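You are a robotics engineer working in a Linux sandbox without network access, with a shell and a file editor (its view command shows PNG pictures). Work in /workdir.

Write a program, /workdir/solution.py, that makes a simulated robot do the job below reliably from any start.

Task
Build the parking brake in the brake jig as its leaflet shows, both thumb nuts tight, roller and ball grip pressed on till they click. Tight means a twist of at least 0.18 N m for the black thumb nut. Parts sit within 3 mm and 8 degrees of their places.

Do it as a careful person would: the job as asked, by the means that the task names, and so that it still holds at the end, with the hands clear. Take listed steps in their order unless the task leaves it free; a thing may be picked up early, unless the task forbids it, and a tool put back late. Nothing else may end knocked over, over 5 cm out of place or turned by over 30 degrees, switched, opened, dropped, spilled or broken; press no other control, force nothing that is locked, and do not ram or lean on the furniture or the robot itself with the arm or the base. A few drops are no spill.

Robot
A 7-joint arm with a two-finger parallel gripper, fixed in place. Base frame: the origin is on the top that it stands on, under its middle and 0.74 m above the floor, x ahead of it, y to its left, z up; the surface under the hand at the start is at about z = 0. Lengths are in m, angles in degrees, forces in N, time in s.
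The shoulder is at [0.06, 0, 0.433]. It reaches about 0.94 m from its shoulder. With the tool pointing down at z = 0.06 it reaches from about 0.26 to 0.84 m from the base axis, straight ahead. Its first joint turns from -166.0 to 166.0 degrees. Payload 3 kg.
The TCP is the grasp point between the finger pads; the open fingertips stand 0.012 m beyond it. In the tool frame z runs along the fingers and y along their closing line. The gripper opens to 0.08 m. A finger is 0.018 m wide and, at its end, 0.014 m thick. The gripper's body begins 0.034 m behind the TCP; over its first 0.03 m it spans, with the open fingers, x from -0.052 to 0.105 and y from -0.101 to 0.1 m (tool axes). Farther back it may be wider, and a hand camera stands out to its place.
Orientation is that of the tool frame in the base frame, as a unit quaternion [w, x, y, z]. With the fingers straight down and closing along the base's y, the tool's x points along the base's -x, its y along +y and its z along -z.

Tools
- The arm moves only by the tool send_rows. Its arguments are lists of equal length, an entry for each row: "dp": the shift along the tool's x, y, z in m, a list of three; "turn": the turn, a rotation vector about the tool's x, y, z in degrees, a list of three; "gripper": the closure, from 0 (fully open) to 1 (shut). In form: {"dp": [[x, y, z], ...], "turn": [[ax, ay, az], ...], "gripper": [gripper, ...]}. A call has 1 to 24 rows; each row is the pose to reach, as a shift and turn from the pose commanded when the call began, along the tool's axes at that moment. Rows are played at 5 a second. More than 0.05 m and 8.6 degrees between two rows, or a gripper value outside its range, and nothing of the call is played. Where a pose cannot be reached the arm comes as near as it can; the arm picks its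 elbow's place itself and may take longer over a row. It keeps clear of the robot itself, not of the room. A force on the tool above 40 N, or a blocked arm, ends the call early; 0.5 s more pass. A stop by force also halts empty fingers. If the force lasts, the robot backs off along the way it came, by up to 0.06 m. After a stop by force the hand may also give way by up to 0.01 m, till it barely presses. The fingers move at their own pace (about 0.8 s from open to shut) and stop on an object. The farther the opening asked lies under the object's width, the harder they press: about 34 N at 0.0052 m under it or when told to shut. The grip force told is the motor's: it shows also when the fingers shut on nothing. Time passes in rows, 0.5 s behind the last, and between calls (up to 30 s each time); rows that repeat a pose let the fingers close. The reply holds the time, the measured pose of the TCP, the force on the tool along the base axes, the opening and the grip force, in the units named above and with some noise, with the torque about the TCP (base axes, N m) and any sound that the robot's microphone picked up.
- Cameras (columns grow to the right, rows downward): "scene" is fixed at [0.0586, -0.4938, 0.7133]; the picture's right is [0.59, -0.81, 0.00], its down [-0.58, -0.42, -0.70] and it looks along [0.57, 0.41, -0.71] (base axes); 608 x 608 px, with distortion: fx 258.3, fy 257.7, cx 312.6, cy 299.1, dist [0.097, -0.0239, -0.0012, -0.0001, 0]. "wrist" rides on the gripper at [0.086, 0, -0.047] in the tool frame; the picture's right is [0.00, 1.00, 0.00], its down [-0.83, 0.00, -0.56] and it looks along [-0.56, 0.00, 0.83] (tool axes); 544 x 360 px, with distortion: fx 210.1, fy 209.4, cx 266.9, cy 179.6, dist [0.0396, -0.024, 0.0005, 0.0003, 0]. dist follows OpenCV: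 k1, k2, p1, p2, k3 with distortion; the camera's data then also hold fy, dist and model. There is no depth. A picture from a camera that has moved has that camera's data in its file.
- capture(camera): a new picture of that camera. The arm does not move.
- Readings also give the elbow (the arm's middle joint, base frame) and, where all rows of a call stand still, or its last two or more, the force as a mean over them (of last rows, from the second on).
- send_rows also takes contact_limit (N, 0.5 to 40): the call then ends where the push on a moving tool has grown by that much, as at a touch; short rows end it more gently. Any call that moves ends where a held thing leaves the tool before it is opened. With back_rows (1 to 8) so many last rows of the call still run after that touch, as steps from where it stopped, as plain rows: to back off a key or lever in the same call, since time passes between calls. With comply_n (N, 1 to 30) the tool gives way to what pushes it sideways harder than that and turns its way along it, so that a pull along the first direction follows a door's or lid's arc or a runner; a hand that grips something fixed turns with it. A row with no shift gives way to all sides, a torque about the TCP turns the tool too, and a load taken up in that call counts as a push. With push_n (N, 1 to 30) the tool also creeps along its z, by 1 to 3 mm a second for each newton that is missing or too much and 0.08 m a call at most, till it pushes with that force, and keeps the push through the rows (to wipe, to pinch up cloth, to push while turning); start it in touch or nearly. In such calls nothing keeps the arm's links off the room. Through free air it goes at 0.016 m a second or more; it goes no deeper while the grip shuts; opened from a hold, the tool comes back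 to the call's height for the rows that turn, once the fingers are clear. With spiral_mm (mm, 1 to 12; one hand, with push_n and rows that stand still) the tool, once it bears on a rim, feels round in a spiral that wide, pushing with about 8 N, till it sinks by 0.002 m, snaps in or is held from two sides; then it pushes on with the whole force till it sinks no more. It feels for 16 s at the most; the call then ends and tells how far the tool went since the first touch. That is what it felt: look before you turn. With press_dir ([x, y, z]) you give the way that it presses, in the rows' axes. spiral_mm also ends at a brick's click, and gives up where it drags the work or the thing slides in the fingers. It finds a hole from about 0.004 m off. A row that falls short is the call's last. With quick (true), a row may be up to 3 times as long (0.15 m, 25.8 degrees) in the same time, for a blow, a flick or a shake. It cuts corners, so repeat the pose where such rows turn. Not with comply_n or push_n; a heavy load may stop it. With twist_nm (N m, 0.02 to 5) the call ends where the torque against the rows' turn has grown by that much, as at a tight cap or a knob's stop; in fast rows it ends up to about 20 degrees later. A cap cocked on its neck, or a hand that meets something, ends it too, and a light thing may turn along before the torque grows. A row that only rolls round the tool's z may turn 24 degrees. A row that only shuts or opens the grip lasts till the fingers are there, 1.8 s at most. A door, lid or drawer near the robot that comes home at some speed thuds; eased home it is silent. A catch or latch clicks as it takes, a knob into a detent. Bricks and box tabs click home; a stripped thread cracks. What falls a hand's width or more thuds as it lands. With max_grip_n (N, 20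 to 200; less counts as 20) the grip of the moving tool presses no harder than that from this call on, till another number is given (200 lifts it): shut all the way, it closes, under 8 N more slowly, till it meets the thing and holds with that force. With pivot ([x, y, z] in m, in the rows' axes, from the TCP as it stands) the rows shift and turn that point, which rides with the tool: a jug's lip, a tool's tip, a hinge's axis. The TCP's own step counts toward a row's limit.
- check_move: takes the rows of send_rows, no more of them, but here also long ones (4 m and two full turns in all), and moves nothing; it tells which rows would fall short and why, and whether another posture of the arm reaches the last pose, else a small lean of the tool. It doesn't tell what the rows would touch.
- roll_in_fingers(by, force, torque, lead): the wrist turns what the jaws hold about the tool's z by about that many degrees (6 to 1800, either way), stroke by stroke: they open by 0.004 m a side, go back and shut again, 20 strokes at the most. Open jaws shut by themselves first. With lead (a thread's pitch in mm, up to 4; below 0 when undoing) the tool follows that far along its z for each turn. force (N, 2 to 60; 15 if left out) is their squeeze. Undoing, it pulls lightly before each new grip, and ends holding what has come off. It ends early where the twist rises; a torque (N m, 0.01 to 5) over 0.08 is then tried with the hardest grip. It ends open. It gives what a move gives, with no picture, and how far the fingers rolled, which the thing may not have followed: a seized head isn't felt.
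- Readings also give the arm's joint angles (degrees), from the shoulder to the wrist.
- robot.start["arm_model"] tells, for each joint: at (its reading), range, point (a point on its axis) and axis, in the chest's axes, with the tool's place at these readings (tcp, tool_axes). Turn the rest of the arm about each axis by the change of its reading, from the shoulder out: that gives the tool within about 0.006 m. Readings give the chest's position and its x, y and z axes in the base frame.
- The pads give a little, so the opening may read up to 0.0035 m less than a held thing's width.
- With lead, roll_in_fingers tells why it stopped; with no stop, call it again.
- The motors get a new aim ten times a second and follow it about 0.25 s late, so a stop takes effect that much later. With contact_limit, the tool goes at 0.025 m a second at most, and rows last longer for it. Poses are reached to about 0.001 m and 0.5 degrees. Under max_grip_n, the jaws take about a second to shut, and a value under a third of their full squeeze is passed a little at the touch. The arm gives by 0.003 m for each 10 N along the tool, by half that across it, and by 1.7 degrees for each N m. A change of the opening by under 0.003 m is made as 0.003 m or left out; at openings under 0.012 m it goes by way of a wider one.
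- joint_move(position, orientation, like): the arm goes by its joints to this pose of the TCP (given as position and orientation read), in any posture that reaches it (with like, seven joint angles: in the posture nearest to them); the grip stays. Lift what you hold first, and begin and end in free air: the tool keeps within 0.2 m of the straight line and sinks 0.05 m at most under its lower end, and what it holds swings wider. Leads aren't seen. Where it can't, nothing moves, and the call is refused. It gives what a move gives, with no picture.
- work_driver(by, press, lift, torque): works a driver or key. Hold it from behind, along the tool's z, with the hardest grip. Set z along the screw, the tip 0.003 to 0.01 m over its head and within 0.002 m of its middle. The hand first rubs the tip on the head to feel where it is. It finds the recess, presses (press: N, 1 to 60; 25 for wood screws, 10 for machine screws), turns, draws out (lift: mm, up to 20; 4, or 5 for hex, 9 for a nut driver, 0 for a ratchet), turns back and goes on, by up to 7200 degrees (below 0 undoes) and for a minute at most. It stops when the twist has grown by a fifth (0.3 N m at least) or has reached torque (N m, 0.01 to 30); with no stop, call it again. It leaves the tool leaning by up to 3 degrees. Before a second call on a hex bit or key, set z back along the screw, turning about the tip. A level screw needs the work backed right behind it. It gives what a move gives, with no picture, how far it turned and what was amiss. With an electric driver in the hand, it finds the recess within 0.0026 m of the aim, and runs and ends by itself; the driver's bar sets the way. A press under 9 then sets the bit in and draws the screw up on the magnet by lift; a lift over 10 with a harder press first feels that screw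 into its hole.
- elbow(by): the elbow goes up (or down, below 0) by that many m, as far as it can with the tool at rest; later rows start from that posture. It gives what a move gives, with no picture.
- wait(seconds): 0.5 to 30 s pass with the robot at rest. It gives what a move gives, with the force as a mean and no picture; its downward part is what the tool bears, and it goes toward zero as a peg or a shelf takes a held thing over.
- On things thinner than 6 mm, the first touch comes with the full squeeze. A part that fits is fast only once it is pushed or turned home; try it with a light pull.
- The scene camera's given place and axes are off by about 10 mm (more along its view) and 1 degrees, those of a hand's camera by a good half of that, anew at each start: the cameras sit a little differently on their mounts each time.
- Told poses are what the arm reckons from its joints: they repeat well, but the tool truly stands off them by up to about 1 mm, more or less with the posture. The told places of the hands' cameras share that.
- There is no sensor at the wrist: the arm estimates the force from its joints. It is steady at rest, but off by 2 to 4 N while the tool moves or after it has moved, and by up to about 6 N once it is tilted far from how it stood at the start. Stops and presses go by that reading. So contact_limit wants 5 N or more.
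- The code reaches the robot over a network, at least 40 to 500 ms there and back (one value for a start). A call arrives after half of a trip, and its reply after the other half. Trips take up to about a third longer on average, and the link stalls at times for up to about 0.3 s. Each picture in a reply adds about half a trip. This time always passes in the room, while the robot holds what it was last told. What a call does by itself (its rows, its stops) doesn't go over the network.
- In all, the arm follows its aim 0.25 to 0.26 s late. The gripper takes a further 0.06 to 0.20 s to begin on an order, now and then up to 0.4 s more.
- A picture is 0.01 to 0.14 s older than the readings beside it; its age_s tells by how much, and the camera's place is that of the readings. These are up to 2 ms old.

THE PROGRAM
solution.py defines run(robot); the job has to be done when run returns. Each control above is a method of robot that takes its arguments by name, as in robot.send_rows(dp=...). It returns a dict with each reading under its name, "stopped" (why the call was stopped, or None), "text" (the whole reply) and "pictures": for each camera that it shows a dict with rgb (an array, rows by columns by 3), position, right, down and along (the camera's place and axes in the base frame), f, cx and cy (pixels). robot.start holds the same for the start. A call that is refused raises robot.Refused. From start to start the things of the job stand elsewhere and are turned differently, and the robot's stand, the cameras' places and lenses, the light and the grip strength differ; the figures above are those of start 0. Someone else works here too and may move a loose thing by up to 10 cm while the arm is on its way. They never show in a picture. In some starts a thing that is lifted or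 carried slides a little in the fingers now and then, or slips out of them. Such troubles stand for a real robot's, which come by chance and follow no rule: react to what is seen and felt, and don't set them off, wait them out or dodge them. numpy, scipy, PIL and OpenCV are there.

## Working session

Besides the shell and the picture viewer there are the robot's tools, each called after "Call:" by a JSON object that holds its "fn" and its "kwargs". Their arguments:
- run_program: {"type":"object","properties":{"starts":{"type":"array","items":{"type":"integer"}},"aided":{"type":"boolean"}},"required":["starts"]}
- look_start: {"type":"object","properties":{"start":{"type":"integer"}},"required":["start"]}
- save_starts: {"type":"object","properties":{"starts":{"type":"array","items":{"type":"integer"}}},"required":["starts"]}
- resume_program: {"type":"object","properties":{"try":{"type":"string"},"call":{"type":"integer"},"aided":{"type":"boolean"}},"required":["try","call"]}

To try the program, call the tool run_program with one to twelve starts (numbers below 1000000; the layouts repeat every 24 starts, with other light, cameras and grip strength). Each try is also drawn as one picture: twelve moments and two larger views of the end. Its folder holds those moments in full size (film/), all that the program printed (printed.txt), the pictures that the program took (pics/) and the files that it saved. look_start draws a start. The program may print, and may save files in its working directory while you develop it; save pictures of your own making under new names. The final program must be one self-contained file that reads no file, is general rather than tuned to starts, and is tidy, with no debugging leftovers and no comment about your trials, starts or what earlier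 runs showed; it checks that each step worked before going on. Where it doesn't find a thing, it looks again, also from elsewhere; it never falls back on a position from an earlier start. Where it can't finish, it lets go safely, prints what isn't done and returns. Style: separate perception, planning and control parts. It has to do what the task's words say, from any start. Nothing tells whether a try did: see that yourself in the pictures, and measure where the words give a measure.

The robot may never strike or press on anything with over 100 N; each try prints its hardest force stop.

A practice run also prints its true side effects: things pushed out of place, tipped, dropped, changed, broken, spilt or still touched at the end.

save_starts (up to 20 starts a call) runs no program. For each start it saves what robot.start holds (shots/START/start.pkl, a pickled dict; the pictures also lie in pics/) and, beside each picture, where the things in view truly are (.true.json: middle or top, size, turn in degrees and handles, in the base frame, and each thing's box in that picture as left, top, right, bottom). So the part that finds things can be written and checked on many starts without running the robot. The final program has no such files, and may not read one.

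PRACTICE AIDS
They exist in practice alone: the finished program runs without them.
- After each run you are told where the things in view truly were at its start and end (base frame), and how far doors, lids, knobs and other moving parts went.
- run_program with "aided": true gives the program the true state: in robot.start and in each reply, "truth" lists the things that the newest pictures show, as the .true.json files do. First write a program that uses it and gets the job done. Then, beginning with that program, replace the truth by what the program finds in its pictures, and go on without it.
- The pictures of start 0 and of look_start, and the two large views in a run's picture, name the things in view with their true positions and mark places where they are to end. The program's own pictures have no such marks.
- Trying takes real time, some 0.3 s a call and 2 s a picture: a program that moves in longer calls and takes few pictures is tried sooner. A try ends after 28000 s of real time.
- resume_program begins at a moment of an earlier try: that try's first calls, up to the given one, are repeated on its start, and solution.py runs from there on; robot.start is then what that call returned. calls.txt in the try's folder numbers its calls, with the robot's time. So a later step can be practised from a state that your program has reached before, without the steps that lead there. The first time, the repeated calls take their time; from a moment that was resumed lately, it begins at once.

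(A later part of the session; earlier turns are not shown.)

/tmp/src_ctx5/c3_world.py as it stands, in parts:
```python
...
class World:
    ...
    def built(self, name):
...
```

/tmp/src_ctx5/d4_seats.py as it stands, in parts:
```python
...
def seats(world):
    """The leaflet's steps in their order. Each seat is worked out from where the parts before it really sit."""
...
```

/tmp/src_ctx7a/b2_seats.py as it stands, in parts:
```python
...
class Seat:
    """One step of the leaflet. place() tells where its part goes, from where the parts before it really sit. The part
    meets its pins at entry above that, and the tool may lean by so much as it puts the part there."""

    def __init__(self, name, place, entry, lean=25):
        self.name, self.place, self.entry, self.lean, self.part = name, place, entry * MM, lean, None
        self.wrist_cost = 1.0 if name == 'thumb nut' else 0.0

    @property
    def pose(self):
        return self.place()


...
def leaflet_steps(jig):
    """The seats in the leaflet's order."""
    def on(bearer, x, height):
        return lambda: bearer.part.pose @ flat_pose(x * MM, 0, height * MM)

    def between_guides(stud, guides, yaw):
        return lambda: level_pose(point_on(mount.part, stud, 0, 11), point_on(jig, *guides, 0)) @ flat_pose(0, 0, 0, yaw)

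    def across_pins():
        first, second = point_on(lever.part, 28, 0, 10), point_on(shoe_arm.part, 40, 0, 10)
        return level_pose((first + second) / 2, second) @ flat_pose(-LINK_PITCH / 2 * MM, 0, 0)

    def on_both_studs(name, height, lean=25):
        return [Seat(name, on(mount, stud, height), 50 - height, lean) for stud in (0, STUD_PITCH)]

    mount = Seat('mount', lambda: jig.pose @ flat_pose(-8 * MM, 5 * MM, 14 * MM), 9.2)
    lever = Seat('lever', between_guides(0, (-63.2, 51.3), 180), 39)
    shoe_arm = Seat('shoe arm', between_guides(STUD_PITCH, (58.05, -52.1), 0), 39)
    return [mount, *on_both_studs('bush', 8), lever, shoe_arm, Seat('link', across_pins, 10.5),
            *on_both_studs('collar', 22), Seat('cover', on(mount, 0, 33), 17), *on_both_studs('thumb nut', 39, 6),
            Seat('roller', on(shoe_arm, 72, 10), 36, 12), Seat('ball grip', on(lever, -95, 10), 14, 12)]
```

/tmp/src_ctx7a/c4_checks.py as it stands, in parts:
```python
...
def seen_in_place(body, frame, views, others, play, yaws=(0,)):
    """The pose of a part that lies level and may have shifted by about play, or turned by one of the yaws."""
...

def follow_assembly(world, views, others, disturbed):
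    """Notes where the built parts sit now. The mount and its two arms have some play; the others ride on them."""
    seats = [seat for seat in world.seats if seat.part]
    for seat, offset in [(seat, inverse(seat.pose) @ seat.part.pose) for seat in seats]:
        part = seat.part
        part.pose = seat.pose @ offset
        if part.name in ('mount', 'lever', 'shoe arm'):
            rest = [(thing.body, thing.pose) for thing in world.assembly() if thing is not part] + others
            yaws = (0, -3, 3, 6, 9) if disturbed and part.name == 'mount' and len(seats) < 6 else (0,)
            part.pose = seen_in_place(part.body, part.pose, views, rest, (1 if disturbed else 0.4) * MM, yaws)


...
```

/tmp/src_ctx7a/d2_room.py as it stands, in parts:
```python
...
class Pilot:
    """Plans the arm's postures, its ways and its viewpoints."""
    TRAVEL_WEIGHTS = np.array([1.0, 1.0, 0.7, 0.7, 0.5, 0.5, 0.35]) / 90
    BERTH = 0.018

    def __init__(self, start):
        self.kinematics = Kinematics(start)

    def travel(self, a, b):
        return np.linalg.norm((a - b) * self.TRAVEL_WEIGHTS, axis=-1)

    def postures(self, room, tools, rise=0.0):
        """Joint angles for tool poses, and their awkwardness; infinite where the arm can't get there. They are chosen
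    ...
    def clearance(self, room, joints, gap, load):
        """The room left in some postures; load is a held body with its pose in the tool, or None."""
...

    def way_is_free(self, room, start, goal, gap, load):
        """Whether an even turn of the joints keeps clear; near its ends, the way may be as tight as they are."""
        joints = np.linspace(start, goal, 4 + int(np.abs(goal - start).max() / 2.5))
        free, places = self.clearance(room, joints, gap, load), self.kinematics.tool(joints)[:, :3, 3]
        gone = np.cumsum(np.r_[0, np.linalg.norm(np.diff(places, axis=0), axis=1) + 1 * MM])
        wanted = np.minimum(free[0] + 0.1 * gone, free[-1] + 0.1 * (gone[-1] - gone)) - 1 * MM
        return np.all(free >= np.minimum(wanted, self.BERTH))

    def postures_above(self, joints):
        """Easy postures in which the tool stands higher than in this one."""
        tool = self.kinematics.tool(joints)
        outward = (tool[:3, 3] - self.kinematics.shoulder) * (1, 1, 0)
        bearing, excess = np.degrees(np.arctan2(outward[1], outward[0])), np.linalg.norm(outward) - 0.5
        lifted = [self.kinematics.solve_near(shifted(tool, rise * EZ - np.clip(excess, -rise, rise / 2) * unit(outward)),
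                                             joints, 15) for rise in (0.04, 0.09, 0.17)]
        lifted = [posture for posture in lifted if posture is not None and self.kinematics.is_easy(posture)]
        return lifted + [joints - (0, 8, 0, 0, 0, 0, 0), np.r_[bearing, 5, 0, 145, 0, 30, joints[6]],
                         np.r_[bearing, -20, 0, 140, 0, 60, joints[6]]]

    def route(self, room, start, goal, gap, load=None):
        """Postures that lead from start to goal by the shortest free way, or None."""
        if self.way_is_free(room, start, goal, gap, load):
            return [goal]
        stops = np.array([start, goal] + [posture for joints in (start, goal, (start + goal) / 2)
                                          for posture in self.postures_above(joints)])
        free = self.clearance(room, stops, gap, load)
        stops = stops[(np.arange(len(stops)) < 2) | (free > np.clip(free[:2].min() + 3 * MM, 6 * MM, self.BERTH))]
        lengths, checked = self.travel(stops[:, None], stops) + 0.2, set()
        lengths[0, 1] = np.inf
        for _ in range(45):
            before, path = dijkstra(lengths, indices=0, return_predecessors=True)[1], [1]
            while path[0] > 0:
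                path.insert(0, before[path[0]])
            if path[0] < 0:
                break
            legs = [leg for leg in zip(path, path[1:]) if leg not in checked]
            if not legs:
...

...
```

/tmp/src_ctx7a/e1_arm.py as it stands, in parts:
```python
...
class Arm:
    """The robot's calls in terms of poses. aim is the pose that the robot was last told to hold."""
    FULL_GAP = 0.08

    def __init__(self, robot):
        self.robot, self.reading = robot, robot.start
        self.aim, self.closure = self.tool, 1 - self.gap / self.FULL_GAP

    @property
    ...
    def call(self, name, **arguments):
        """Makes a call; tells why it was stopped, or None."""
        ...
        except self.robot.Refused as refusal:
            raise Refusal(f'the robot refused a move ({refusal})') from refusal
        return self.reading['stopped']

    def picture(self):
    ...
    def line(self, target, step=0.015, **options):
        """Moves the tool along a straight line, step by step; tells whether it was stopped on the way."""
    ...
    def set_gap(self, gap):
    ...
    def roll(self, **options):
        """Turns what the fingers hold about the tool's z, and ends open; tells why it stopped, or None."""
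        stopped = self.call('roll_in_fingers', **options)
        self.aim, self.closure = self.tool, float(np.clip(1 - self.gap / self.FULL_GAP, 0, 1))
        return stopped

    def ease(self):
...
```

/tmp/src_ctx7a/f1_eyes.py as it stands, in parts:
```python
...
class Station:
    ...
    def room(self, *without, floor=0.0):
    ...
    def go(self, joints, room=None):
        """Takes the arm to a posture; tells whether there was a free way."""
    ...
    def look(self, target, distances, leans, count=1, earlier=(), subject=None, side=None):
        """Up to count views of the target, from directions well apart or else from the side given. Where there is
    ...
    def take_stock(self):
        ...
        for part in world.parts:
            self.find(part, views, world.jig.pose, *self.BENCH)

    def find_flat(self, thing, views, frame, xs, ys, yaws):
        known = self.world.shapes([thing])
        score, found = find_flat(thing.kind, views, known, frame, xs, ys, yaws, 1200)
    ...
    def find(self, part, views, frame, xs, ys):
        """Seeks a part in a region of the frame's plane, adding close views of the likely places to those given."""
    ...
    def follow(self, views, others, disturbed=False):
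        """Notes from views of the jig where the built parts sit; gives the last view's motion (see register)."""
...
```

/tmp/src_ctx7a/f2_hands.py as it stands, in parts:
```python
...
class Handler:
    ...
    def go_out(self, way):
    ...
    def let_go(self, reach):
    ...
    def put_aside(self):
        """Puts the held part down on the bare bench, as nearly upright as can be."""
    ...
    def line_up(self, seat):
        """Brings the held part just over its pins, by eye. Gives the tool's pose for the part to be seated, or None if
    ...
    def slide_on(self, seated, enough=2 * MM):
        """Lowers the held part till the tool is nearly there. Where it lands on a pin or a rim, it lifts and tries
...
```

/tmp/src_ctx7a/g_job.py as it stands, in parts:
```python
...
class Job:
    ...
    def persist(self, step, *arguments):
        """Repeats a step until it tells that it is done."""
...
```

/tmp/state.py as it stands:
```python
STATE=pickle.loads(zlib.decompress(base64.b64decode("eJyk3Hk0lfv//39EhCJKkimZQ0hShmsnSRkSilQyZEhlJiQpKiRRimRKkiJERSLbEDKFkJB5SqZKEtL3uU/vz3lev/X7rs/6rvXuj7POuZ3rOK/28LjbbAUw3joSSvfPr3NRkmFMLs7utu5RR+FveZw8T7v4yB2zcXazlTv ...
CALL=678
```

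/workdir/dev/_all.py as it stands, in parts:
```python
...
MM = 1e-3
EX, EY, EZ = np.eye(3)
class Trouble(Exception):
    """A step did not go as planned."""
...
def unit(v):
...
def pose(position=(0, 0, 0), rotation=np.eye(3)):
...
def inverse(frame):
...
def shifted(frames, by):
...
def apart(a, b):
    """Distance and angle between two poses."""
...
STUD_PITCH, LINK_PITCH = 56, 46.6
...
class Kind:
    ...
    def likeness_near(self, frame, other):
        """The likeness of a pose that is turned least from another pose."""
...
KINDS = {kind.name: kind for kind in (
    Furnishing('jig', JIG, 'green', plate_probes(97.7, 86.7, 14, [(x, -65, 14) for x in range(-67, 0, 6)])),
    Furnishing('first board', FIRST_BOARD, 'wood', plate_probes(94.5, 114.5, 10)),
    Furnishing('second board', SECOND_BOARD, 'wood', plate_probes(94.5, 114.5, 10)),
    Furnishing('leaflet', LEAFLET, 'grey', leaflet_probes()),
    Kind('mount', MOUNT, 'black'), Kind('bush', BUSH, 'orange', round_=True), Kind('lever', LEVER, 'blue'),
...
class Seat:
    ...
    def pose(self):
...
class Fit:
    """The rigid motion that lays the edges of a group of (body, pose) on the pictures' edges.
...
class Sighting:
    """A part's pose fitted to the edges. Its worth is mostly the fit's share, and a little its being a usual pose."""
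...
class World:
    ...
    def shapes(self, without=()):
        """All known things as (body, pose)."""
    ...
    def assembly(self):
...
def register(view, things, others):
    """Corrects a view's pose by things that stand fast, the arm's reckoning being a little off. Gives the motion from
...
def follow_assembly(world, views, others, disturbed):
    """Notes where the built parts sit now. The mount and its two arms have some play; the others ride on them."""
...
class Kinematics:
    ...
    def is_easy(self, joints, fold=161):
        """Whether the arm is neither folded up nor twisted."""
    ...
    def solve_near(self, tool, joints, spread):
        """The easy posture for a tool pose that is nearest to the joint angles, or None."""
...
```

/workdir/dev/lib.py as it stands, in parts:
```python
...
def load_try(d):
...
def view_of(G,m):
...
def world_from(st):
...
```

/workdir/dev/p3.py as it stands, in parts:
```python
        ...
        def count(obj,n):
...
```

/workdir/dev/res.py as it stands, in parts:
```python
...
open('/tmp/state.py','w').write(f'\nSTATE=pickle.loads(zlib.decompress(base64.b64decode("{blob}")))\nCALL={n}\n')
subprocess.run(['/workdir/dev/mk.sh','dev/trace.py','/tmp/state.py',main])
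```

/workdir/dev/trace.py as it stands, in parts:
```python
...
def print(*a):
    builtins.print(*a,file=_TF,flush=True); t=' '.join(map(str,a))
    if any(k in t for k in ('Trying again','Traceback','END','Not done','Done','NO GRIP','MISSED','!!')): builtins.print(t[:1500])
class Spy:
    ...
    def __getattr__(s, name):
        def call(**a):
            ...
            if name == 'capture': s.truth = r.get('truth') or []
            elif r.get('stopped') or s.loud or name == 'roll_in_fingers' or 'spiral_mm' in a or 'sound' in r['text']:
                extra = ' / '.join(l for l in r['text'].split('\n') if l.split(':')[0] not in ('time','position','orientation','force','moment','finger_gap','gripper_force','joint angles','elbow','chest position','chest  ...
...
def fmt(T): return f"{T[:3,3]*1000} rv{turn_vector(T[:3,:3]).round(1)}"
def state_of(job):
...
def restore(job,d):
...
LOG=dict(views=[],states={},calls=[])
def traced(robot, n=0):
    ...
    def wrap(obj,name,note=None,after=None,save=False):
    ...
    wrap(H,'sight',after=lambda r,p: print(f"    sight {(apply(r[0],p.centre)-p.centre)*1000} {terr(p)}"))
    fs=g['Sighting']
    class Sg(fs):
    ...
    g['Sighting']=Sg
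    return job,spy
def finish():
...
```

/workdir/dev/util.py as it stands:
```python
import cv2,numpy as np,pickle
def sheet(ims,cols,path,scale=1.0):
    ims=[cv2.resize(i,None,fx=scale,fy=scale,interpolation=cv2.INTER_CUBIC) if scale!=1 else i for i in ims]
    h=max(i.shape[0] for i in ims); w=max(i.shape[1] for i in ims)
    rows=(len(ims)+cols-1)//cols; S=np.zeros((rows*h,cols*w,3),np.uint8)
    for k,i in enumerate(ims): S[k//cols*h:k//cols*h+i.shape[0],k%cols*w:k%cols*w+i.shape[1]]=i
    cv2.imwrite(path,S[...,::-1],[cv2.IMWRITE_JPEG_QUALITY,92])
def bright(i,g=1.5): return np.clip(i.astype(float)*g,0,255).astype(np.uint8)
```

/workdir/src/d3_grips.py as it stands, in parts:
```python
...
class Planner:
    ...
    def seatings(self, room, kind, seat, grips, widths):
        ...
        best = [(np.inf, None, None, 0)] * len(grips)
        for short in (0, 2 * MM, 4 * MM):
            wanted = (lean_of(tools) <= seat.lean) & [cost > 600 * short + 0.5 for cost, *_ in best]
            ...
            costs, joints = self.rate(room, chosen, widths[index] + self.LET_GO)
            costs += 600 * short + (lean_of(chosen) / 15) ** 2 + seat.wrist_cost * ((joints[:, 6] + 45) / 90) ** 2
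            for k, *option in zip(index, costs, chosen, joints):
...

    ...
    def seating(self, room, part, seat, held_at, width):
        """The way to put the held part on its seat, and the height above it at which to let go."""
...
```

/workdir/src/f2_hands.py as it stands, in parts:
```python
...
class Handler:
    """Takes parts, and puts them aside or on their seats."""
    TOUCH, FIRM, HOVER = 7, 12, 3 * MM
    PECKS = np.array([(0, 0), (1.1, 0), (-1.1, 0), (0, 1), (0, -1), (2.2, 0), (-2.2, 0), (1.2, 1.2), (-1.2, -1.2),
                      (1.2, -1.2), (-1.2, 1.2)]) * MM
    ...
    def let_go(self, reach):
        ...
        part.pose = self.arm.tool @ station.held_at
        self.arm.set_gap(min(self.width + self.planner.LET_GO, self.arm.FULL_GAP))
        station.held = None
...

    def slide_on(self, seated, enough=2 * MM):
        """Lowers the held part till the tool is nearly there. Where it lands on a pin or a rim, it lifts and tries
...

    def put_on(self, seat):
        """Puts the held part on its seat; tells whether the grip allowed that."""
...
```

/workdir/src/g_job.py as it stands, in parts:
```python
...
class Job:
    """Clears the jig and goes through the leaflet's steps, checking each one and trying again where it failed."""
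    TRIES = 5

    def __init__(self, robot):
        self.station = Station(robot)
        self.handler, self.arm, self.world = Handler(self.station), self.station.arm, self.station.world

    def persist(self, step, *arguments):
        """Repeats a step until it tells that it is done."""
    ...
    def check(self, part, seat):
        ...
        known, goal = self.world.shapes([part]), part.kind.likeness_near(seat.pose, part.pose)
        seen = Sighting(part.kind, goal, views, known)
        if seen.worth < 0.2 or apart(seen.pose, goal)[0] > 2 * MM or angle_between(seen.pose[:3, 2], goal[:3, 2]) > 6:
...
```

```bash
cd /workdir && cp -r src /tmp/src_ctx8a && python3 - <<'E'
import re
p='src/d2_room.py'; s=open(p).read()
a=s.index('    def way_is_free'); b=s.index('    def route')
s=s[:a]+'''    def way_is_free(self, room, start, goal, gap, load):
        """Whether an even turn of the joints keeps clear; near its ends, the way may be as tight as they are."""
        joints = np.linspace(start, goal, 4 + int(np.abs(goal - start).max() / 2.5))
        free, places = self.clearance(room, joints, gap, load), self.kinematics.tool(joints)[:, :3, 3]
        gone = np.cumsum(np.r_[0, np.linalg.norm(np.diff(places, axis=0), axis=1) + 1 * MM])
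        wanted = np.minimum(free[0] + 0.06 * gone, free[-1] + 0.06 * (gone[-1] - gone)) - 1.5 * MM
        return np.all(free >= np.minimum(wanted, self.BERTH))

    def postures_above(self, joints):
        """Postures in which the tool stands higher than in this one, and that are no more twisted."""
        kinematics, tool = self.kinematics, self.kinematics.tool(joints)
        outward = (tool[:3, 3] - kinematics.shoulder) * (1, 1, 0)
        bearing, excess = np.degrees(np.arctan2(outward[1], outward[0])), np.linalg.norm(outward) - 0.5
        shifts = [rise * EZ - np.clip(excess, -rise, rise / 2) * unit(outward) for rise in (0.04, 0.09, 0.17)]
        shifts += [rise * EZ for rise in (0.05, 0.12, 0.2) if excess < 0]
        lifted = [kinematics.solve_near(shifted(tool, shift), joints, 15) for shift in shifts]
        lifted = [posture for posture in lifted if posture is not None
                  and kinematics.is_easy(posture, 168) >= kinematics.is_easy(joints, 168)]
        return lifted + [joints - (0, 8, 0, 0, 0, 0, 0)] + [np.r_[bearing, shoulder, 0, elbow, 0, wrist, joints[6]]
                                                            for shoulder, elbow, wrist in self.HOMES]

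'''+s[b:]
s=s.replace("    BERTH = 0.018\n","    BERTH, HOMES = 0.018, ((5, 145, 30), (-20, 140, 60), (-25, 158, 47))\n")
s=s.replace("for _ in range(45):","for _ in range(70):")
open(p,'w').write(s)
E
cd dev; export OMP_NUM_THREADS=1; (python3 p3.py 38:bush 26:shoe 26:thumb 30:lever 34:ball > /tmp/a.txt 2>&1 &) ; sleep 1; python3 p3.py 40:roller 44:thumb 47:mount 28:cover 28:roller > /tmp/b.txt 2>&1; sleep 5; cat /tmp/a.txt /tmp/b.txt
```

```text
38 bush at [508. 407.   7.] r 0.65 jig [ 87.14 122.14   7.48] tilt 0 {('follow', True): 2, ('reach', True): 1, ('route', True): 1} OK 1.5 (np.float64(0.0), array([39., 51.,  1., 97., -2., 32., 20.]))
38 bush at [ 31. 319.   7.] r 0.32 jig [-389.87   34.24    5.93] tilt 0 {('follow', True): 10, ('reach', True): 10, ('route', False): 9, ('follow', False): 1, ('route', True): 1} OK 6.9 (np.float64(37.0), array([ 29.,  41.,  42., 153.,   5.,  18.,  42.]))
   goal [ 69.  28.  19. 159.  -0.   4.  64.] free [30.   10.96]
26 shoe arm at [368.21 215.87  41.34] r 0.43 jig [-312.35  129.09   41.21] tilt 17 {('follow', True): 1, ('reach', True): 1, ('route', True): 1} OK 1.4 (np.float64(13.0), array([   1.,   25.,   24.,  151.,    3.,   13., -127.]))
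26 thumb nut at [488.16 -37.89  21.09] r 0.49 jig [-48.48  33.37  21.07] tilt 0 {('follow', True): 2, ('reach', True): 1, ('route', True): 1} OK 1.2 (np.float64(0.0), array([-11.,  29.,   0., 142.,  -0.,   9.,  58.]))
26 thumb nut at [ 790.  -114.     7.8] r 0.8 jig [219.46 191.88   8.16] tilt 0 {('reach', False): 4, ('follow', True): 2, ('reach', True): 1, ('route', True): 1} OK 2.9 (np.float64(41.0), array([ -19.,   59.,    8.,  106.,  -12.,  -25., -176.]))
30 lever at [111.01 358.65  29.2 ] r 0.38 jig [-308.75   72.83   27.68] tilt 16 {('follow', True): 1, ('reach', True): 1, ('route', True): 1} OK 0.9 (np.float64(17.0), array([ 92.,  25., -10., 151., -41.,  16.,  50.]))
34 ball grip at [ 188.95 -343.49   18.11] r 0.39 jig [338.85  91.19  19.64] tilt 79 {('follow', True): 1, ('reach', True): 1, ('route', True): 1} OK 2.6 (np.float64(15.0), array([-105.,   33.,   22.,  158.,  -15.,  -12.,  -16.]))
40 roller at [ 356.45 -191.41   13.09] r 0.4 jig [371.39  71.39  15.13] tilt 91 {('follow', True): 2, ('reach', True): 1, ('route', True): 1} OK 2.4 (np.float64(25.0), array([ 13.,  34., -34., 151., 146.,  31.,  41.]))
44 thumb nut at [ 197.35 -380.92   10.14] r 0.43 jig [359.33 124.64  12.08] tilt 0 {('follow', True): 2, ('reach', True): 1, ('route', True): 1} OK 0.9 (np.float64(30.0), array([-42.,  30., -25., 148., 139.,  33.,  24.]))
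44 thumb nut at [ 147.58 -304.37   10.  ] r 0.34 jig [340.34  35.33  11.66] tilt 0 {('follow', True): 1, ('reach', True): 1, ('route', True): 1} OK 1.3 (np.float64(0.0), array([-74.,  27.,  -1., 163.,  -2., -10.,  -2.]))
47 mount at [ 57.1  307.18  33.22] r 0.31 jig [-364.11   18.92   32.04] tilt 15 {('follow', True): 11, ('reach', True): 9, ('route', False): 8, ('reach', False): 11, ('follow', False): 1, ('route', True): 1} OK 12.6 (np.float64(5.0), array([  76.,   17.,   -1.,  169.,  -13.,  -11., -181.]))
   goal [  61.   24.   25.  155. -122.   26.  -65.] free [30.   25.41]
28 cover at [ 212.25 -176.82   20.97] r 0.28 jig [255.22  -9.75  21.27] tilt 4 {('follow', True): 1, ('reach', True): 1, ('route', True): 1} OK 12.7 (np.float64(44.0), array([ 45.,  46., -42., 168.,  13.,  11., -49.]))
28 roller at [ 388.52 -277.54   14.15] r 0.48 jig [201.95 186.16  14.54] tilt 93 {('follow', True): 2, ('reach', True): 1, ('route', True): 1} OK 8.4 (np.float64(41.0), array([  33.,   59.,  -45.,  150.,   13.,  -13., -110.]))
```

```bash
cd /workdir/dev && export OMP_NUM_THREADS=1; (nohup python3 p1.py 24 25 26 27 28 29 30 31 32 33 34 35 36 37 38 39 40 41 42 43 44 45 46 47 > /tmp/p1.txt 2>&1 &); sleep 3; grep -E "check|built|Trying" ../runs/016_start12/trace.txt | cut -c1-170
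cat > t39.py <<'E'
from lib import *
G=load_try('016_start12'); ms=[m for m in G['views'] if any(t.startswith('check') for t in m['tags'])]
groups={}
for m in ms: groups.setdefault(tuple(m['state']['seats'])+(m['tags'][0],m['n']//25*0),[]).append(m)
last=world_from(G['views'][-1]['state'])
for key,g in groups.items():
    w=world_from(g[-1]['state']); k=sum(s is not None for s in key[:13]); 
    for i in range(0,len(g),3 if not KINDS[w.seats[k].name].round else 2):
        vs=[view_of(G,m) for m in g[i:i+(3 if not KINDS[w.seats[k].name].round else 2)]]
        w=world_from(g[i]['state']); seat=w.seats[k]; part=min([p for p in w.parts if p.name==seat.name and p not in w.assembly() and p.pose is not None],key=lambda p:apart(p.pose,seat.pose)[0])
        for v in vs: register(v,w.assembly(),[(part.body,part.pose)])
        follow_assembly(w,vs,[(part.body,part.pose)],True)
        known=w.shapes([part]); out=f"{seat.name:9s} n{g[i]['n']}"
        def sh(body,T,known=known):
            f=Fit([(body,T)],vs,known,(.6*MM,.6*MM,.4*MM,.01,.01,.02),reaches=(2,1.5,1,1),play=.3*MM); return f"{f.share:.2f}({f.shown:.1f})"
        goal=part.kind.likeness_near(seat.pose,part.pose)
        out+=' at '+sh(part.body,goal)+' dz'+' '.join(f'{z}:'+sh(part.body,shifted(goal,z*MM*EZ)) for z in (2,4,7,-3))
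        seat.part=part; part.pose=goal; nx=w.seats[k+1]
        out+=f' | absent {nx.name} '+sh(KINDS[nx.name].body,nx.pose,w.shapes())
        print(out)
E
python3 t39.py
```

```text
      check worth 0.39 [-0.08  0.82 -0.08] rv[-0.3  0.  -0.2]
    built mount [-0.05  0.68 -0.  ] rv[ 0.  -0.  -0.2] err[ 0.81  0.49 -0.42] tilt 0/0
      check worth 0.55 [-0.3   0.78  0.66] rv[ 0.6 -1.3  1. ]
    built bush [0. 0. 0.] rv[0. 0. 0.] err[ 0.2   0.38 -0.52] tilt 0/0
Trying again: the grip on the bush missed.
      check worth 0.49 [0.06 0.46 1.55] rv[2.2 0.2 2.5]
    built bush [0. 0. 0.] rv[0. 0. 0.] err[ 0.41  0.06 -0.54] tilt 0/0
      check worth 0.62 [ 0.2  -0.18  0.62] rv[ 0.1 -0.2 -0.3]
    built lever [ 0.09 -0.07  0.  ] rv[ 0.  -0.  -0.2] err[ 0.87  0.33 -0.32] tilt 0/0
      check worth 0.69 [ 0.39  0.41 -0.53] rv[0.2 0.1 0.1]
    built shoe arm [ 0.43  0.35 -0.  ] rv[-0.   0.   0.1] err[ 0.55  0.45 -0.34] tilt 0/0
      check worth 0.69 [-0.2  -0.18  0.39] rv[ 0.6 -0.3 -0.1]
    built link [0.19 0.36 0.  ] rv[-0.   0.  -0.1] err[ 0.41  0.29 -0.93] tilt 0/0
      check worth 0.85 [-0.12  0.08  0.26] rv[-1.5  0.2  0.1]
    built collar [0. 0. 0.] rv[0. 0. 0.] err[0.66 0.19 0.03] tilt 0/0
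      check worth 0.48 [-2.02  1.63 -0.92] rv[ 4.7  8.1 -0.8]
Trying again: the collar does not sit on its seat.
      check worth 0.55 [-0.86  1.47 -0.93] rv[ 4.8  3.9 -1.1]
Trying again: the collar does not sit on its seat.
      check worth 0.54 [ 0.98 -0.29 -0.55] rv[-2.6 -4.1  0.4]
    built collar [0. 0. 0.] rv[0. 0. 0.] err[ 0.55 -0.34  0.01] tilt 0/0
      check worth 0.69 [ 0.13  0.18 -0.72] rv[ 0.5 -0.  -0.3]
    built cover [0.26 0.1  0.  ] rv[ 0.  -0.  -0.2] err[ 0.74 -0.27 -0.48] tilt 0/0
mount     n203 at 0.40(2.8) dz2:0.40(2.8) 4:0.32(2.8) 7:0.16(2.8) -3:0.46(2.5) | absent bush 0.00(2.7)
bush      n245 at 0.55(1.8) dz2:0.49(1.8) 4:0.49(1.8) 7:0.39(1.8) -3:0.53(1.4) | absent bush 0.00(1.4)
bush      n335 at 0.49(1.8) dz2:0.47(1.8) 4:0.48(1.8) 7:0.43(1.8) -3:0.55(1.4) | absent lever 0.01(1.9)
lever     n401 at 0.62(2.8) dz2:0.61(2.9) 4:0.58(2.9) 7:0.28(2.9) -3:0.61(2.8) | absent shoe arm 0.03(1.9)
shoe arm  n442 at 0.69(2.9) dz2:0.68(2.9) 4:0.66(2.9) 7:0.51(2.9) -3:0.69(2.8) | absent link 0.00(2.8)
link      n483 at 0.70(2.8) dz2:0.68(2.9) 4:0.66(2.9) 7:0.34(3.0) -3:0.73(2.4) | absent collar 0.05(2.6)
collar    n523 at 0.85(1.7) dz2:0.84(1.7) 4:0.73(1.7) 7:0.31(1.7) -3:0.78(1.3) | absent collar 0.16(1.7)
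collar    n560 at 0.49(1.6) dz2:0.42(1.7) 4:0.26(1.7) 7:0.26(1.7) -3:0.58(1.3) | absent cover 0.14(1.7)
collar    n598 at 0.51(1.7) dz2:0.48(1.7) 4:0.29(1.7) 7:0.25(1.7) -3:0.64(1.3) | absent cover 0.09(1.8)
collar    n635 at 0.56(1.7) dz2:0.53(1.7) 4:0.31(1.7) 7:0.26(1.7) -3:0.70(1.3) | absent cover 0.09(1.8)
cover     n672 at 0.69(2.7) dz2:0.67(2.7) 4:0.64(2.7) 7:0.26(2.7) -3:0.69(2.7) | absent thumb nut 0.07(3.0)
```

```bash
cd /workdir/dev && export OMP_NUM_THREADS=1; python3 - <<'E'
s=open('t39.py').read()
s=s.replace('''f=Fit([(body,T)],vs,known,(.6*MM,.6*MM,.4*MM,.01,.01,.02),reaches=(2,1.5,1,1),play=.3*MM); return f"{f.share:.2f}({f.shown:.1f})"''','''f=Fit([(body,T)],vs,known,(.05*MM,.05*MM,3*MM,1e-4,1e-4,1e-4),play=.1*MM); return f"{f.share:.2f}({(f.pose[2,3]-T[2,3])*1000:.1f})"''').replace("(2,4,7,-3)","(3,-3,-5,-8)")
open('t39.py','w').write(s)
E
python3 t39.py
```

```text
mount     n203 at 0.39(0.0) dz3:0.39(-2.9) -3:0.45(3.0) -5:0.44(5.0) -8:0.20(3.9) | absent bush 0.00(1.0)
bush      n245 at 0.49(1.6) dz3:0.49(-1.3) -3:0.59(2.7) -5:0.47(3.1) -8:0.37(2.7) | absent bush 0.00(-0.1)
bush      n335 at 0.47(1.5) dz3:0.47(-1.4) -3:0.59(2.6) -5:0.59(4.5) -8:0.49(6.2) | absent lever 0.02(-3.3)
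lever     n401 at 0.61(0.1) dz3:0.60(-2.9) -3:0.60(3.0) -5:0.60(5.0) -8:0.61(8.0) | absent shoe arm 0.03(-0.4)
shoe arm  n442 at 0.68(-0.3) dz3:0.68(-3.3) -3:0.68(2.6) -5:0.70(4.6) -8:0.70(7.6) | absent link 0.00(-1.3)
link      n483 at 0.69(0.1) dz3:0.69(-2.8) -3:0.73(3.1) -5:0.69(5.1) -8:0.74(8.0) | absent collar 0.05(0.5)
collar    n523 at 0.84(-0.3) dz3:0.84(-3.2) -3:0.84(2.7) -5:0.84(4.7) -8:0.39(-0.6) | absent collar 0.16(-3.4)
collar    n560 at 0.47(-1.0) dz3:0.27(0.6) -3:0.59(1.9) -5:0.58(3.9) -8:0.26(-0.4) | absent cover 0.15(-1.5)
collar    n598 at 0.49(-0.4) dz3:0.50(-3.3) -3:0.50(2.6) -5:0.49(4.6) -8:0.26(-0.4) | absent cover 0.09(-0.7)
collar    n635 at 0.55(-0.6) dz3:0.55(-3.5) -3:0.55(2.4) -5:0.77(4.2) -8:0.29(-0.3) | absent cover 0.08(-1.4)
cover     n672 at 0.68(-0.4) dz3:0.68(-3.4) -3:0.68(2.6) -5:0.68(4.6) -8:0.68(7.6) | absent thumb nut 0.07(-1.8)
```

```bash
cd /workdir && python3 - <<'E'
def sub(p,a,b,n=1):
    s=open(p).read(); assert s.count(a)>=1,(p,a); open(p,'w').write(s.replace(a,b) if n==0 else s.replace(a,b,n))
sub('src/b2_seats.py','''    meets its pins at entry above that, and the tool may lean by so much as it puts the part there."""

    def __init__(self, name, place, entry, lean=25):
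        self.name, self.place, self.entry, self.lean, self.part = name, place, entry * MM, lean, None
        self.wrist_cost = 1.0 if name == 'thumb nut' else 0.0
''','''    meets its pins at entry above that, and the tool may lean by so much as it puts the part there. A part that is
    screwed or pressed on slides freely only till it stands off by so much."""
    FIXINGS = {None: (25, 2), 'screw': (6, 9.2), 'press': (12, 4)}

    def __init__(self, name, place, entry, fixing=None):
        self.name, self.place, self.entry, self.fixing, self.part = name, place, entry * MM, fixing, None
        self.lean, self.stand_off = np.multiply(self.FIXINGS[fixing], (1, MM))
''')
sub('src/b2_seats.py','''    def on_both_studs(name, height, lean=25):
        return [Seat(name, on(mount, stud, height), 50 - height, lean) for stud in (0, STUD_PITCH)]''','''    def on_both_studs(name, height, fixing=None):
        return [Seat(name, on(mount, stud, height), 50 - height, fixing) for stud in (0, STUD_PITCH)]''')
sub('src/b2_seats.py','''Seat('cover', on(mount, 0, 33), 17), *on_both_studs('thumb nut', 39, 6),
            Seat('roller', on(shoe_arm, 72, 10), 36, 12), Seat('ball grip', on(lever, -95, 10), 14, 12)]''','''Seat('cover', on(mount, 0, 33), 17),
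            *on_both_studs('thumb nut', 39, 'screw'), Seat('roller', on(shoe_arm, 72, 10), 36, 'press'),
            Seat('ball grip', on(lever, -95, 10), 14, 'press')]''')
sub('src/d3_grips.py',"for short in (0, 2 * MM, 4 * MM):","for short in (0,) if seat.fixing else (0, 2 * MM, 4 * MM):")
sub('src/d3_grips.py',"seat.wrist_cost * ((joints[:, 6] + 45) / 90) ** 2","(seat.fixing == 'screw') * ((joints[:, 6] + 45) / 90) ** 2")
sub('src/c4_checks.py','''def follow_assembly(''','''def sits_at(kind, goal, views, others):
    """Whether the views show a part at its goal. A round one is on its pin or not at all: only its height is open."""
    slack = (0.05 * MM, 0.05 * MM, 3 * MM, 1e-4, 1e-4, 1e-4) if kind.round else (5 * MM,) * 3 + (0.2,) * 3
    fit = Fit([(kind.body, goal)], views, others, slack, play=0.2 * MM)
    distance, angle = apart(fit.pose, goal)
    return fit.share * min(1, 2 * fit.shown) > 0.21 and distance < 2.8 * MM and angle < 6


def follow_assembly(''')
sub('src/e1_arm.py','''    """The robot's calls in terms of poses. aim is the pose that the robot was last told to hold."""''','''    """The robot's calls in terms of poses. aim is the pose that the robot was last told to hold, and clicks counts the
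    clicks and snaps that it has heard."""''')
sub('src/e1_arm.py',"self.robot, self.reading = robot, robot.start","self.robot, self.reading, self.clicks = robot, robot.start, 0")
sub('src/e1_arm.py',"""from refusal
        return""","""from refusal
        self.clicks += any(sound in str(self.reading.get('heard')) for sound in ('click', 'snap'))
        return""")
sub('src/e1_arm.py','''        """Turns what the fingers hold about the tool's z, and ends open; tells why it stopped, or None."""
        stopped = self.call('roll_in_fingers', **options)
        self.aim, self.closure = self.tool, float(np.clip(1 - self.gap / self.FULL_GAP, 0, 1))
        return stopped
''','''        """Turns what the fingers hold about the tool's z. Tells how far, and why it stopped, or None."""
        stopped = self.call('roll_in_fingers', **options)
        self.aim, self.closure = self.tool, float(np.clip(1 - self.gap / self.FULL_GAP, 0, 1))
        return abs(self.reading.get('fingers rolled', 0)), stopped
''')
sub('src/f2_hands.py',"    TOUCH, FIRM, HOVER = 7, 12, 3 * MM\n","    TOUCH, FIRM, PRESSES, HOVER = 7, 12, (18, 25, 33), 3 * MM\n    PITCH, SNUG, TIGHT = 1.25 * MM, 0.25, 0.3\n")
sub('src/f2_hands.py',"def slide_on(self, seated, enough=2 * MM):","def slide_on(self, seated, enough):")
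s=open('src/f2_hands.py').read(); a=s.index('    def put_on(')
s=s[:a]+'''    def press_on(self, seated, clicks):
        """Presses the held part home, harder and harder; tells whether it clicked."""
        for limit in self.PRESSES:
            if self.arm.clicks == clicks:
                self.arm.line(shifted(seated, -14 * MM * EZ), 1 * MM, contact_limit=limit)
        return self.arm.clicks > clicks

    def run_down(self, seated):
        """Turns the nut down its thread till it is snug; tells whether it went all the way."""
        arm, turned = self.arm, 0
        thread = (arm.tool[2, 3] - seated[2, 3]) / self.PITCH * 360
        while turned < thread + 1800:
            left = (arm.tool[2, 3] - seated[2, 3] + 1 * MM) / self.PITCH * 360
            rolled, stopped = arm.roll(by=float(np.clip(left + 150, 450, 1800)), torque=self.SNUG,
                                       lead=self.PITCH / MM if left > 0 else 0)
            turned += max(rolled, 150)
            if stopped and 'twist' in stopped:
                return turned > 0.7 * thread
        return False

    def tighten(self):
        """Tells whether the nut took a twist that is well over the least asked for."""
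        return any('twist' in (self.arm.roll(by=300, torque=torque, force=60)[1] or '')
                   for torque in (self.TIGHT, self.TIGHT, self.SNUG, 0.22))

    def screw_on(self, seated):
        """Screws the nut on and tightens it; where that fails, it is screwed off again. Tells whether it is tight."""
        if self.run_down(seated) and self.tighten():
            return True
        for _ in range(4):
            self.arm.roll(by=-1800, lead=-self.PITCH / MM, force=40)
            if self.arm.gap < self.width + 3 * MM:
                break
        self.arm.set_gap(0)
        return False

    def put_on(self, seat):
        """Puts the held part on its seat and fixes it there; tells whether the grip allowed that."""
        station, arm, part = self.station, self.arm, self.station.held
        reach, short = self.planner.seating(station.room(), part, seat, station.held_at, self.width)
        if self.askew or reach is None or not station.go(reach.joints):
            return False
        seated, clicks = self.line_up(seat), arm.clicks
        if seated is None:
            return False
        if not (self.slide_on(shifted(seated, short * EZ), seat.stand_off)
                and (seat.fixing != 'screw' or self.screw_on(seated))
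                and (seat.fixing != 'press' or self.press_on(seated, clicks))):
            self.askew = True
            self.go_out([shifted(arm.aim, (reach.way[-1][2, 3] - arm.aim[2, 3]) * EZ)])
            raise Trouble(f'the {part.name} did not go onto its seat')
        self.let_go(reach)
        return True
'''
open('src/f2_hands.py','w').write(s)
sub('src/f2_hands.py',"self.arm.set_gap(min(self.width + self.planner.LET_GO, self.arm.FULL_GAP))","self.arm.set_gap(max(self.width + self.planner.LET_GO, self.arm.gap))")
s=open('src/g_job.py').read(); a=s.index("        seen = Sighting(")
s=s[:a]+'''        if not sits_at(part.kind, goal, views, known):
            raise Trouble(f'the {part.name} does not sit on its seat')
        seat.part, part.pose = part, seat.pose
        if not part.kind.round:
            part.pose = seen_in_place(part.body, seat.pose, views, known, 1 * MM)
        return True

    def look_over(self):
        """The names of the parts that show in the finished brake and don't sit on their seats."""
        station, amiss = self.station, []
        views = station.look(self.world.jig.centre + 0.03 * EZ, (0.22, 0.25), (35, 45, 25), 3)
        station.follow(views, [], disturbed=True)
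        for seat in self.world.seats:
            part = seat.part
            if part.name not in ('bush', 'collar') and not sits_at(part.kind, seat.pose, views, self.world.shapes([part])):
                amiss.append(part.name)
        return amiss

    def build(self):
        self.persist(self.station.take_stock)
        for seat in self.world.seats:
            self.persist(self.build_in, seat)
        amiss = self.look_over()
        print(f'Not sure that these still sit right: {", ".join(amiss)}.' if amiss else 'Done: the brake is built.')

    def withdraw(self):
        """Puts down what the hand still holds, and takes the arm back to where it began."""
        if self.station.held:
            self.handler.put_aside()
        return self.station.go(self.home)


def run(robot):
    job = Job(robot)
    try:
        job.build()
    except Trouble as trouble:
        left = [seat.name for seat in job.world.seats if not seat.part]
        print(f'Gave up: {trouble}. Not done: {", ".join(left) or "the last look"}.')
    try:
        job.persist(job.withdraw)
    except Trouble as trouble:
        print(f'The hand could not withdraw: {trouble}.')
'''
s=s.replace("TRIES = 5","TRIES = 10").replace("self.station.arm, self.station.world\n","self.station.arm, self.station.world\n        self.home = self.arm.joints\n")
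open('src/g_job.py','w').write(s)
sub('src/f1_eyes.py',"""            self.find(part, views, world.jig.pose, *self.BENCH)

    def find_flat""","""            self.find(part, views, world.jig.pose, *self.BENCH)
        return True

    def find_flat""")
# dev tracing
sub('dev/trace.py',"or 'sound' in r['text']","or 'heard' in r['text']")
s=open('dev/trace.py').read(); a=s.index("    fs=g['Sighting']"); b=s.index("    return job,spy")
s=s[:a]+'''    fs=g['sits_at']
    def sa(kind,goal,views,others):
        r=fs(kind,goal,views,others); fit=Fit([(kind.body,goal)],views,others,(0.05*MM,0.05*MM,3*MM,1e-4,1e-4,1e-4) if kind.round else (5*MM,)*3+(0.2,)*3,play=.2*MM)
        print(f"      sits {kind.name} {r} share {fit.share:.2f} shown {fit.shown:.1f} {fmt(inverse(goal)@fit.pose)}"); return r
    g['sits_at']=sa
    wrap(job,'look_over',True,save=True); wrap(H,'screw_on',True,save=True); wrap(H,'press_on',True,save=True)
'''+s[b:]
s=s.replace("'Not done','Done',","'Not done','Done','Not sure','Gave up','could not',")
open('dev/trace.py','w').write(s)
open('dev/e7.py','w').write('''_run=run
def run(robot):
    global Job
    job,spy=traced(robot); keep=Job; Job=lambda r: job
    try: _run(robot)
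    except Exception:
        import traceback; print(traceback.format_exc()[-1500:])
    Job=keep; LOG['states'][spy.n]=state_of(job); print('END',spy.n,'t',job.arm.reading['time']); finish()
''')
open('dev/e8.py','w').write('''_run=run
def run(robot):
    global Job
    job,spy=traced(robot,CALL); restore(job,STATE); keep=Job; Job=lambda r: job
    job.station.take_stock=lambda: True; f=job.build_in; job.build_in=lambda seat: seat.part or f(seat); job.home=np.array([35.2,-11,1.4,143.9,.4,47.2,36.4])
    try: _run(robot)
    except Exception:
        import traceback; print(traceback.format_exc()[-1500:])
    Job=keep; LOG['states'][spy.n]=state_of(job); print('END',spy.n,'t',job.arm.reading['time']); finish()
''')
E
python3 dev/res.py 016_start12 678 dev/e8.py; cat /tmp/p1.txt
```

```text
24(0): bush(0>P0 t0) roll(50>P40 t0) thum(0>P0 t0) | moun[0>0 c1.0] bush[0>0 c0.3] bush[0>0 c0.6] leve[5>0 c0.4] shoe(0>P0 t0) shoe arm:NOPARK link(30w2>P20 t10) link(10>P0 t10) link(10>P0 t10) link(10>P0 t10) coll[20w2>20 c3.5] coll[10>10s4 c1.9] cove(34>P25 t5) cove[0>0 c1.1] thum[0>0 c0.4] thum[0>0 c1.1] roll[10>10 c2.0] ball(11>P0 t70) ball(52>P28 t2) ball[0>0 c0.2] t62
```

Call:
{"fn": "resume_program", "kwargs": {"try": "016_start12", "call": 678, "aided": true}}

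```text
start 12: the program ran to its end; ended at 2217 s after 299 calls; force stops 0; side effects: none; picture: runs/021_start12/film.png
truly, at the start (base frame, m): studded brake mount middle [0.243, 0.443, 0.025], turned 3.0 degrees; flanged bronze bush middle [0.309, 0.325, 0.007], turned -176.0 degrees; white nylon collar middle [0.558, 0.202, 0.024], turned -4.0 degrees; flanged bronze bush middle [0.318, 0.444, 0.007], turned 19.0 degrees; white nylon collar middle [0.562, 0.257, 0.024], turned -4.0 degrees; long blue brake lever middle [0.05, 0.312, 0.021], turned -51.0 degrees; silver shoe arm middle [0.44, 0.229, 0.037], turned -90.0 degrees; orange toggle link middle [0.658, 0.193, 0.022], turned -4.0 degrees; grey brake cover middle [0.662, 0.263, 0.021], turned -4.0 degrees; black thumb nut middle [0.768, 0.221, 0.008], turned 71.0 degrees; black thumb nut middle [0.347, 0.401, 0.008], turned 70.0 degrees; red ball grip middle [0.581, 0.477, 0.015], turned -157.0 degrees; fluted shoe roller middle [0.41, 0.122, 0.011], turned 17.0 degrees
truly, at the end (base frame, m): studded brake mount middle [0.441, 0.308, 0.039], turned -2.0 degrees; long blue brake lever middle [0.387, 0.312, 0.037], turned 140.0 degrees; silver shoe arm middle [0.474, 0.255, 0.048], turned -80.0 degrees; orange toggle link middle [0.455, 0.261, 0.039], turned 150.0 degrees; grey brake cover middle [0.44, 0.282, 0.049], turned -3.0 degrees; black thumb nut middle [0.468, 0.289, 0.06], turned 26.0 degrees; black thumb nut middle [0.413, 0.291, 0.06], turned 15.0 degrees; red ball grip middle [0.34, 0.352, 0.054], turned -162.0 degrees; fluted shoe roller middle [0.48, 0.218, 0.058], turned -71.0 degrees; second brake kitting board middle [0.634, 0.285, 0.012], turned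 -4.0 degrees; first brake kitting board middle [0.149, 0.252, 0.012], turned -15.0 degrees; brake leaflet middle [0.415, 0.626, 0.133], turned -2.0 degrees
Done: the brake is built.
END 977 t 2217.3
!! cpu 41
```

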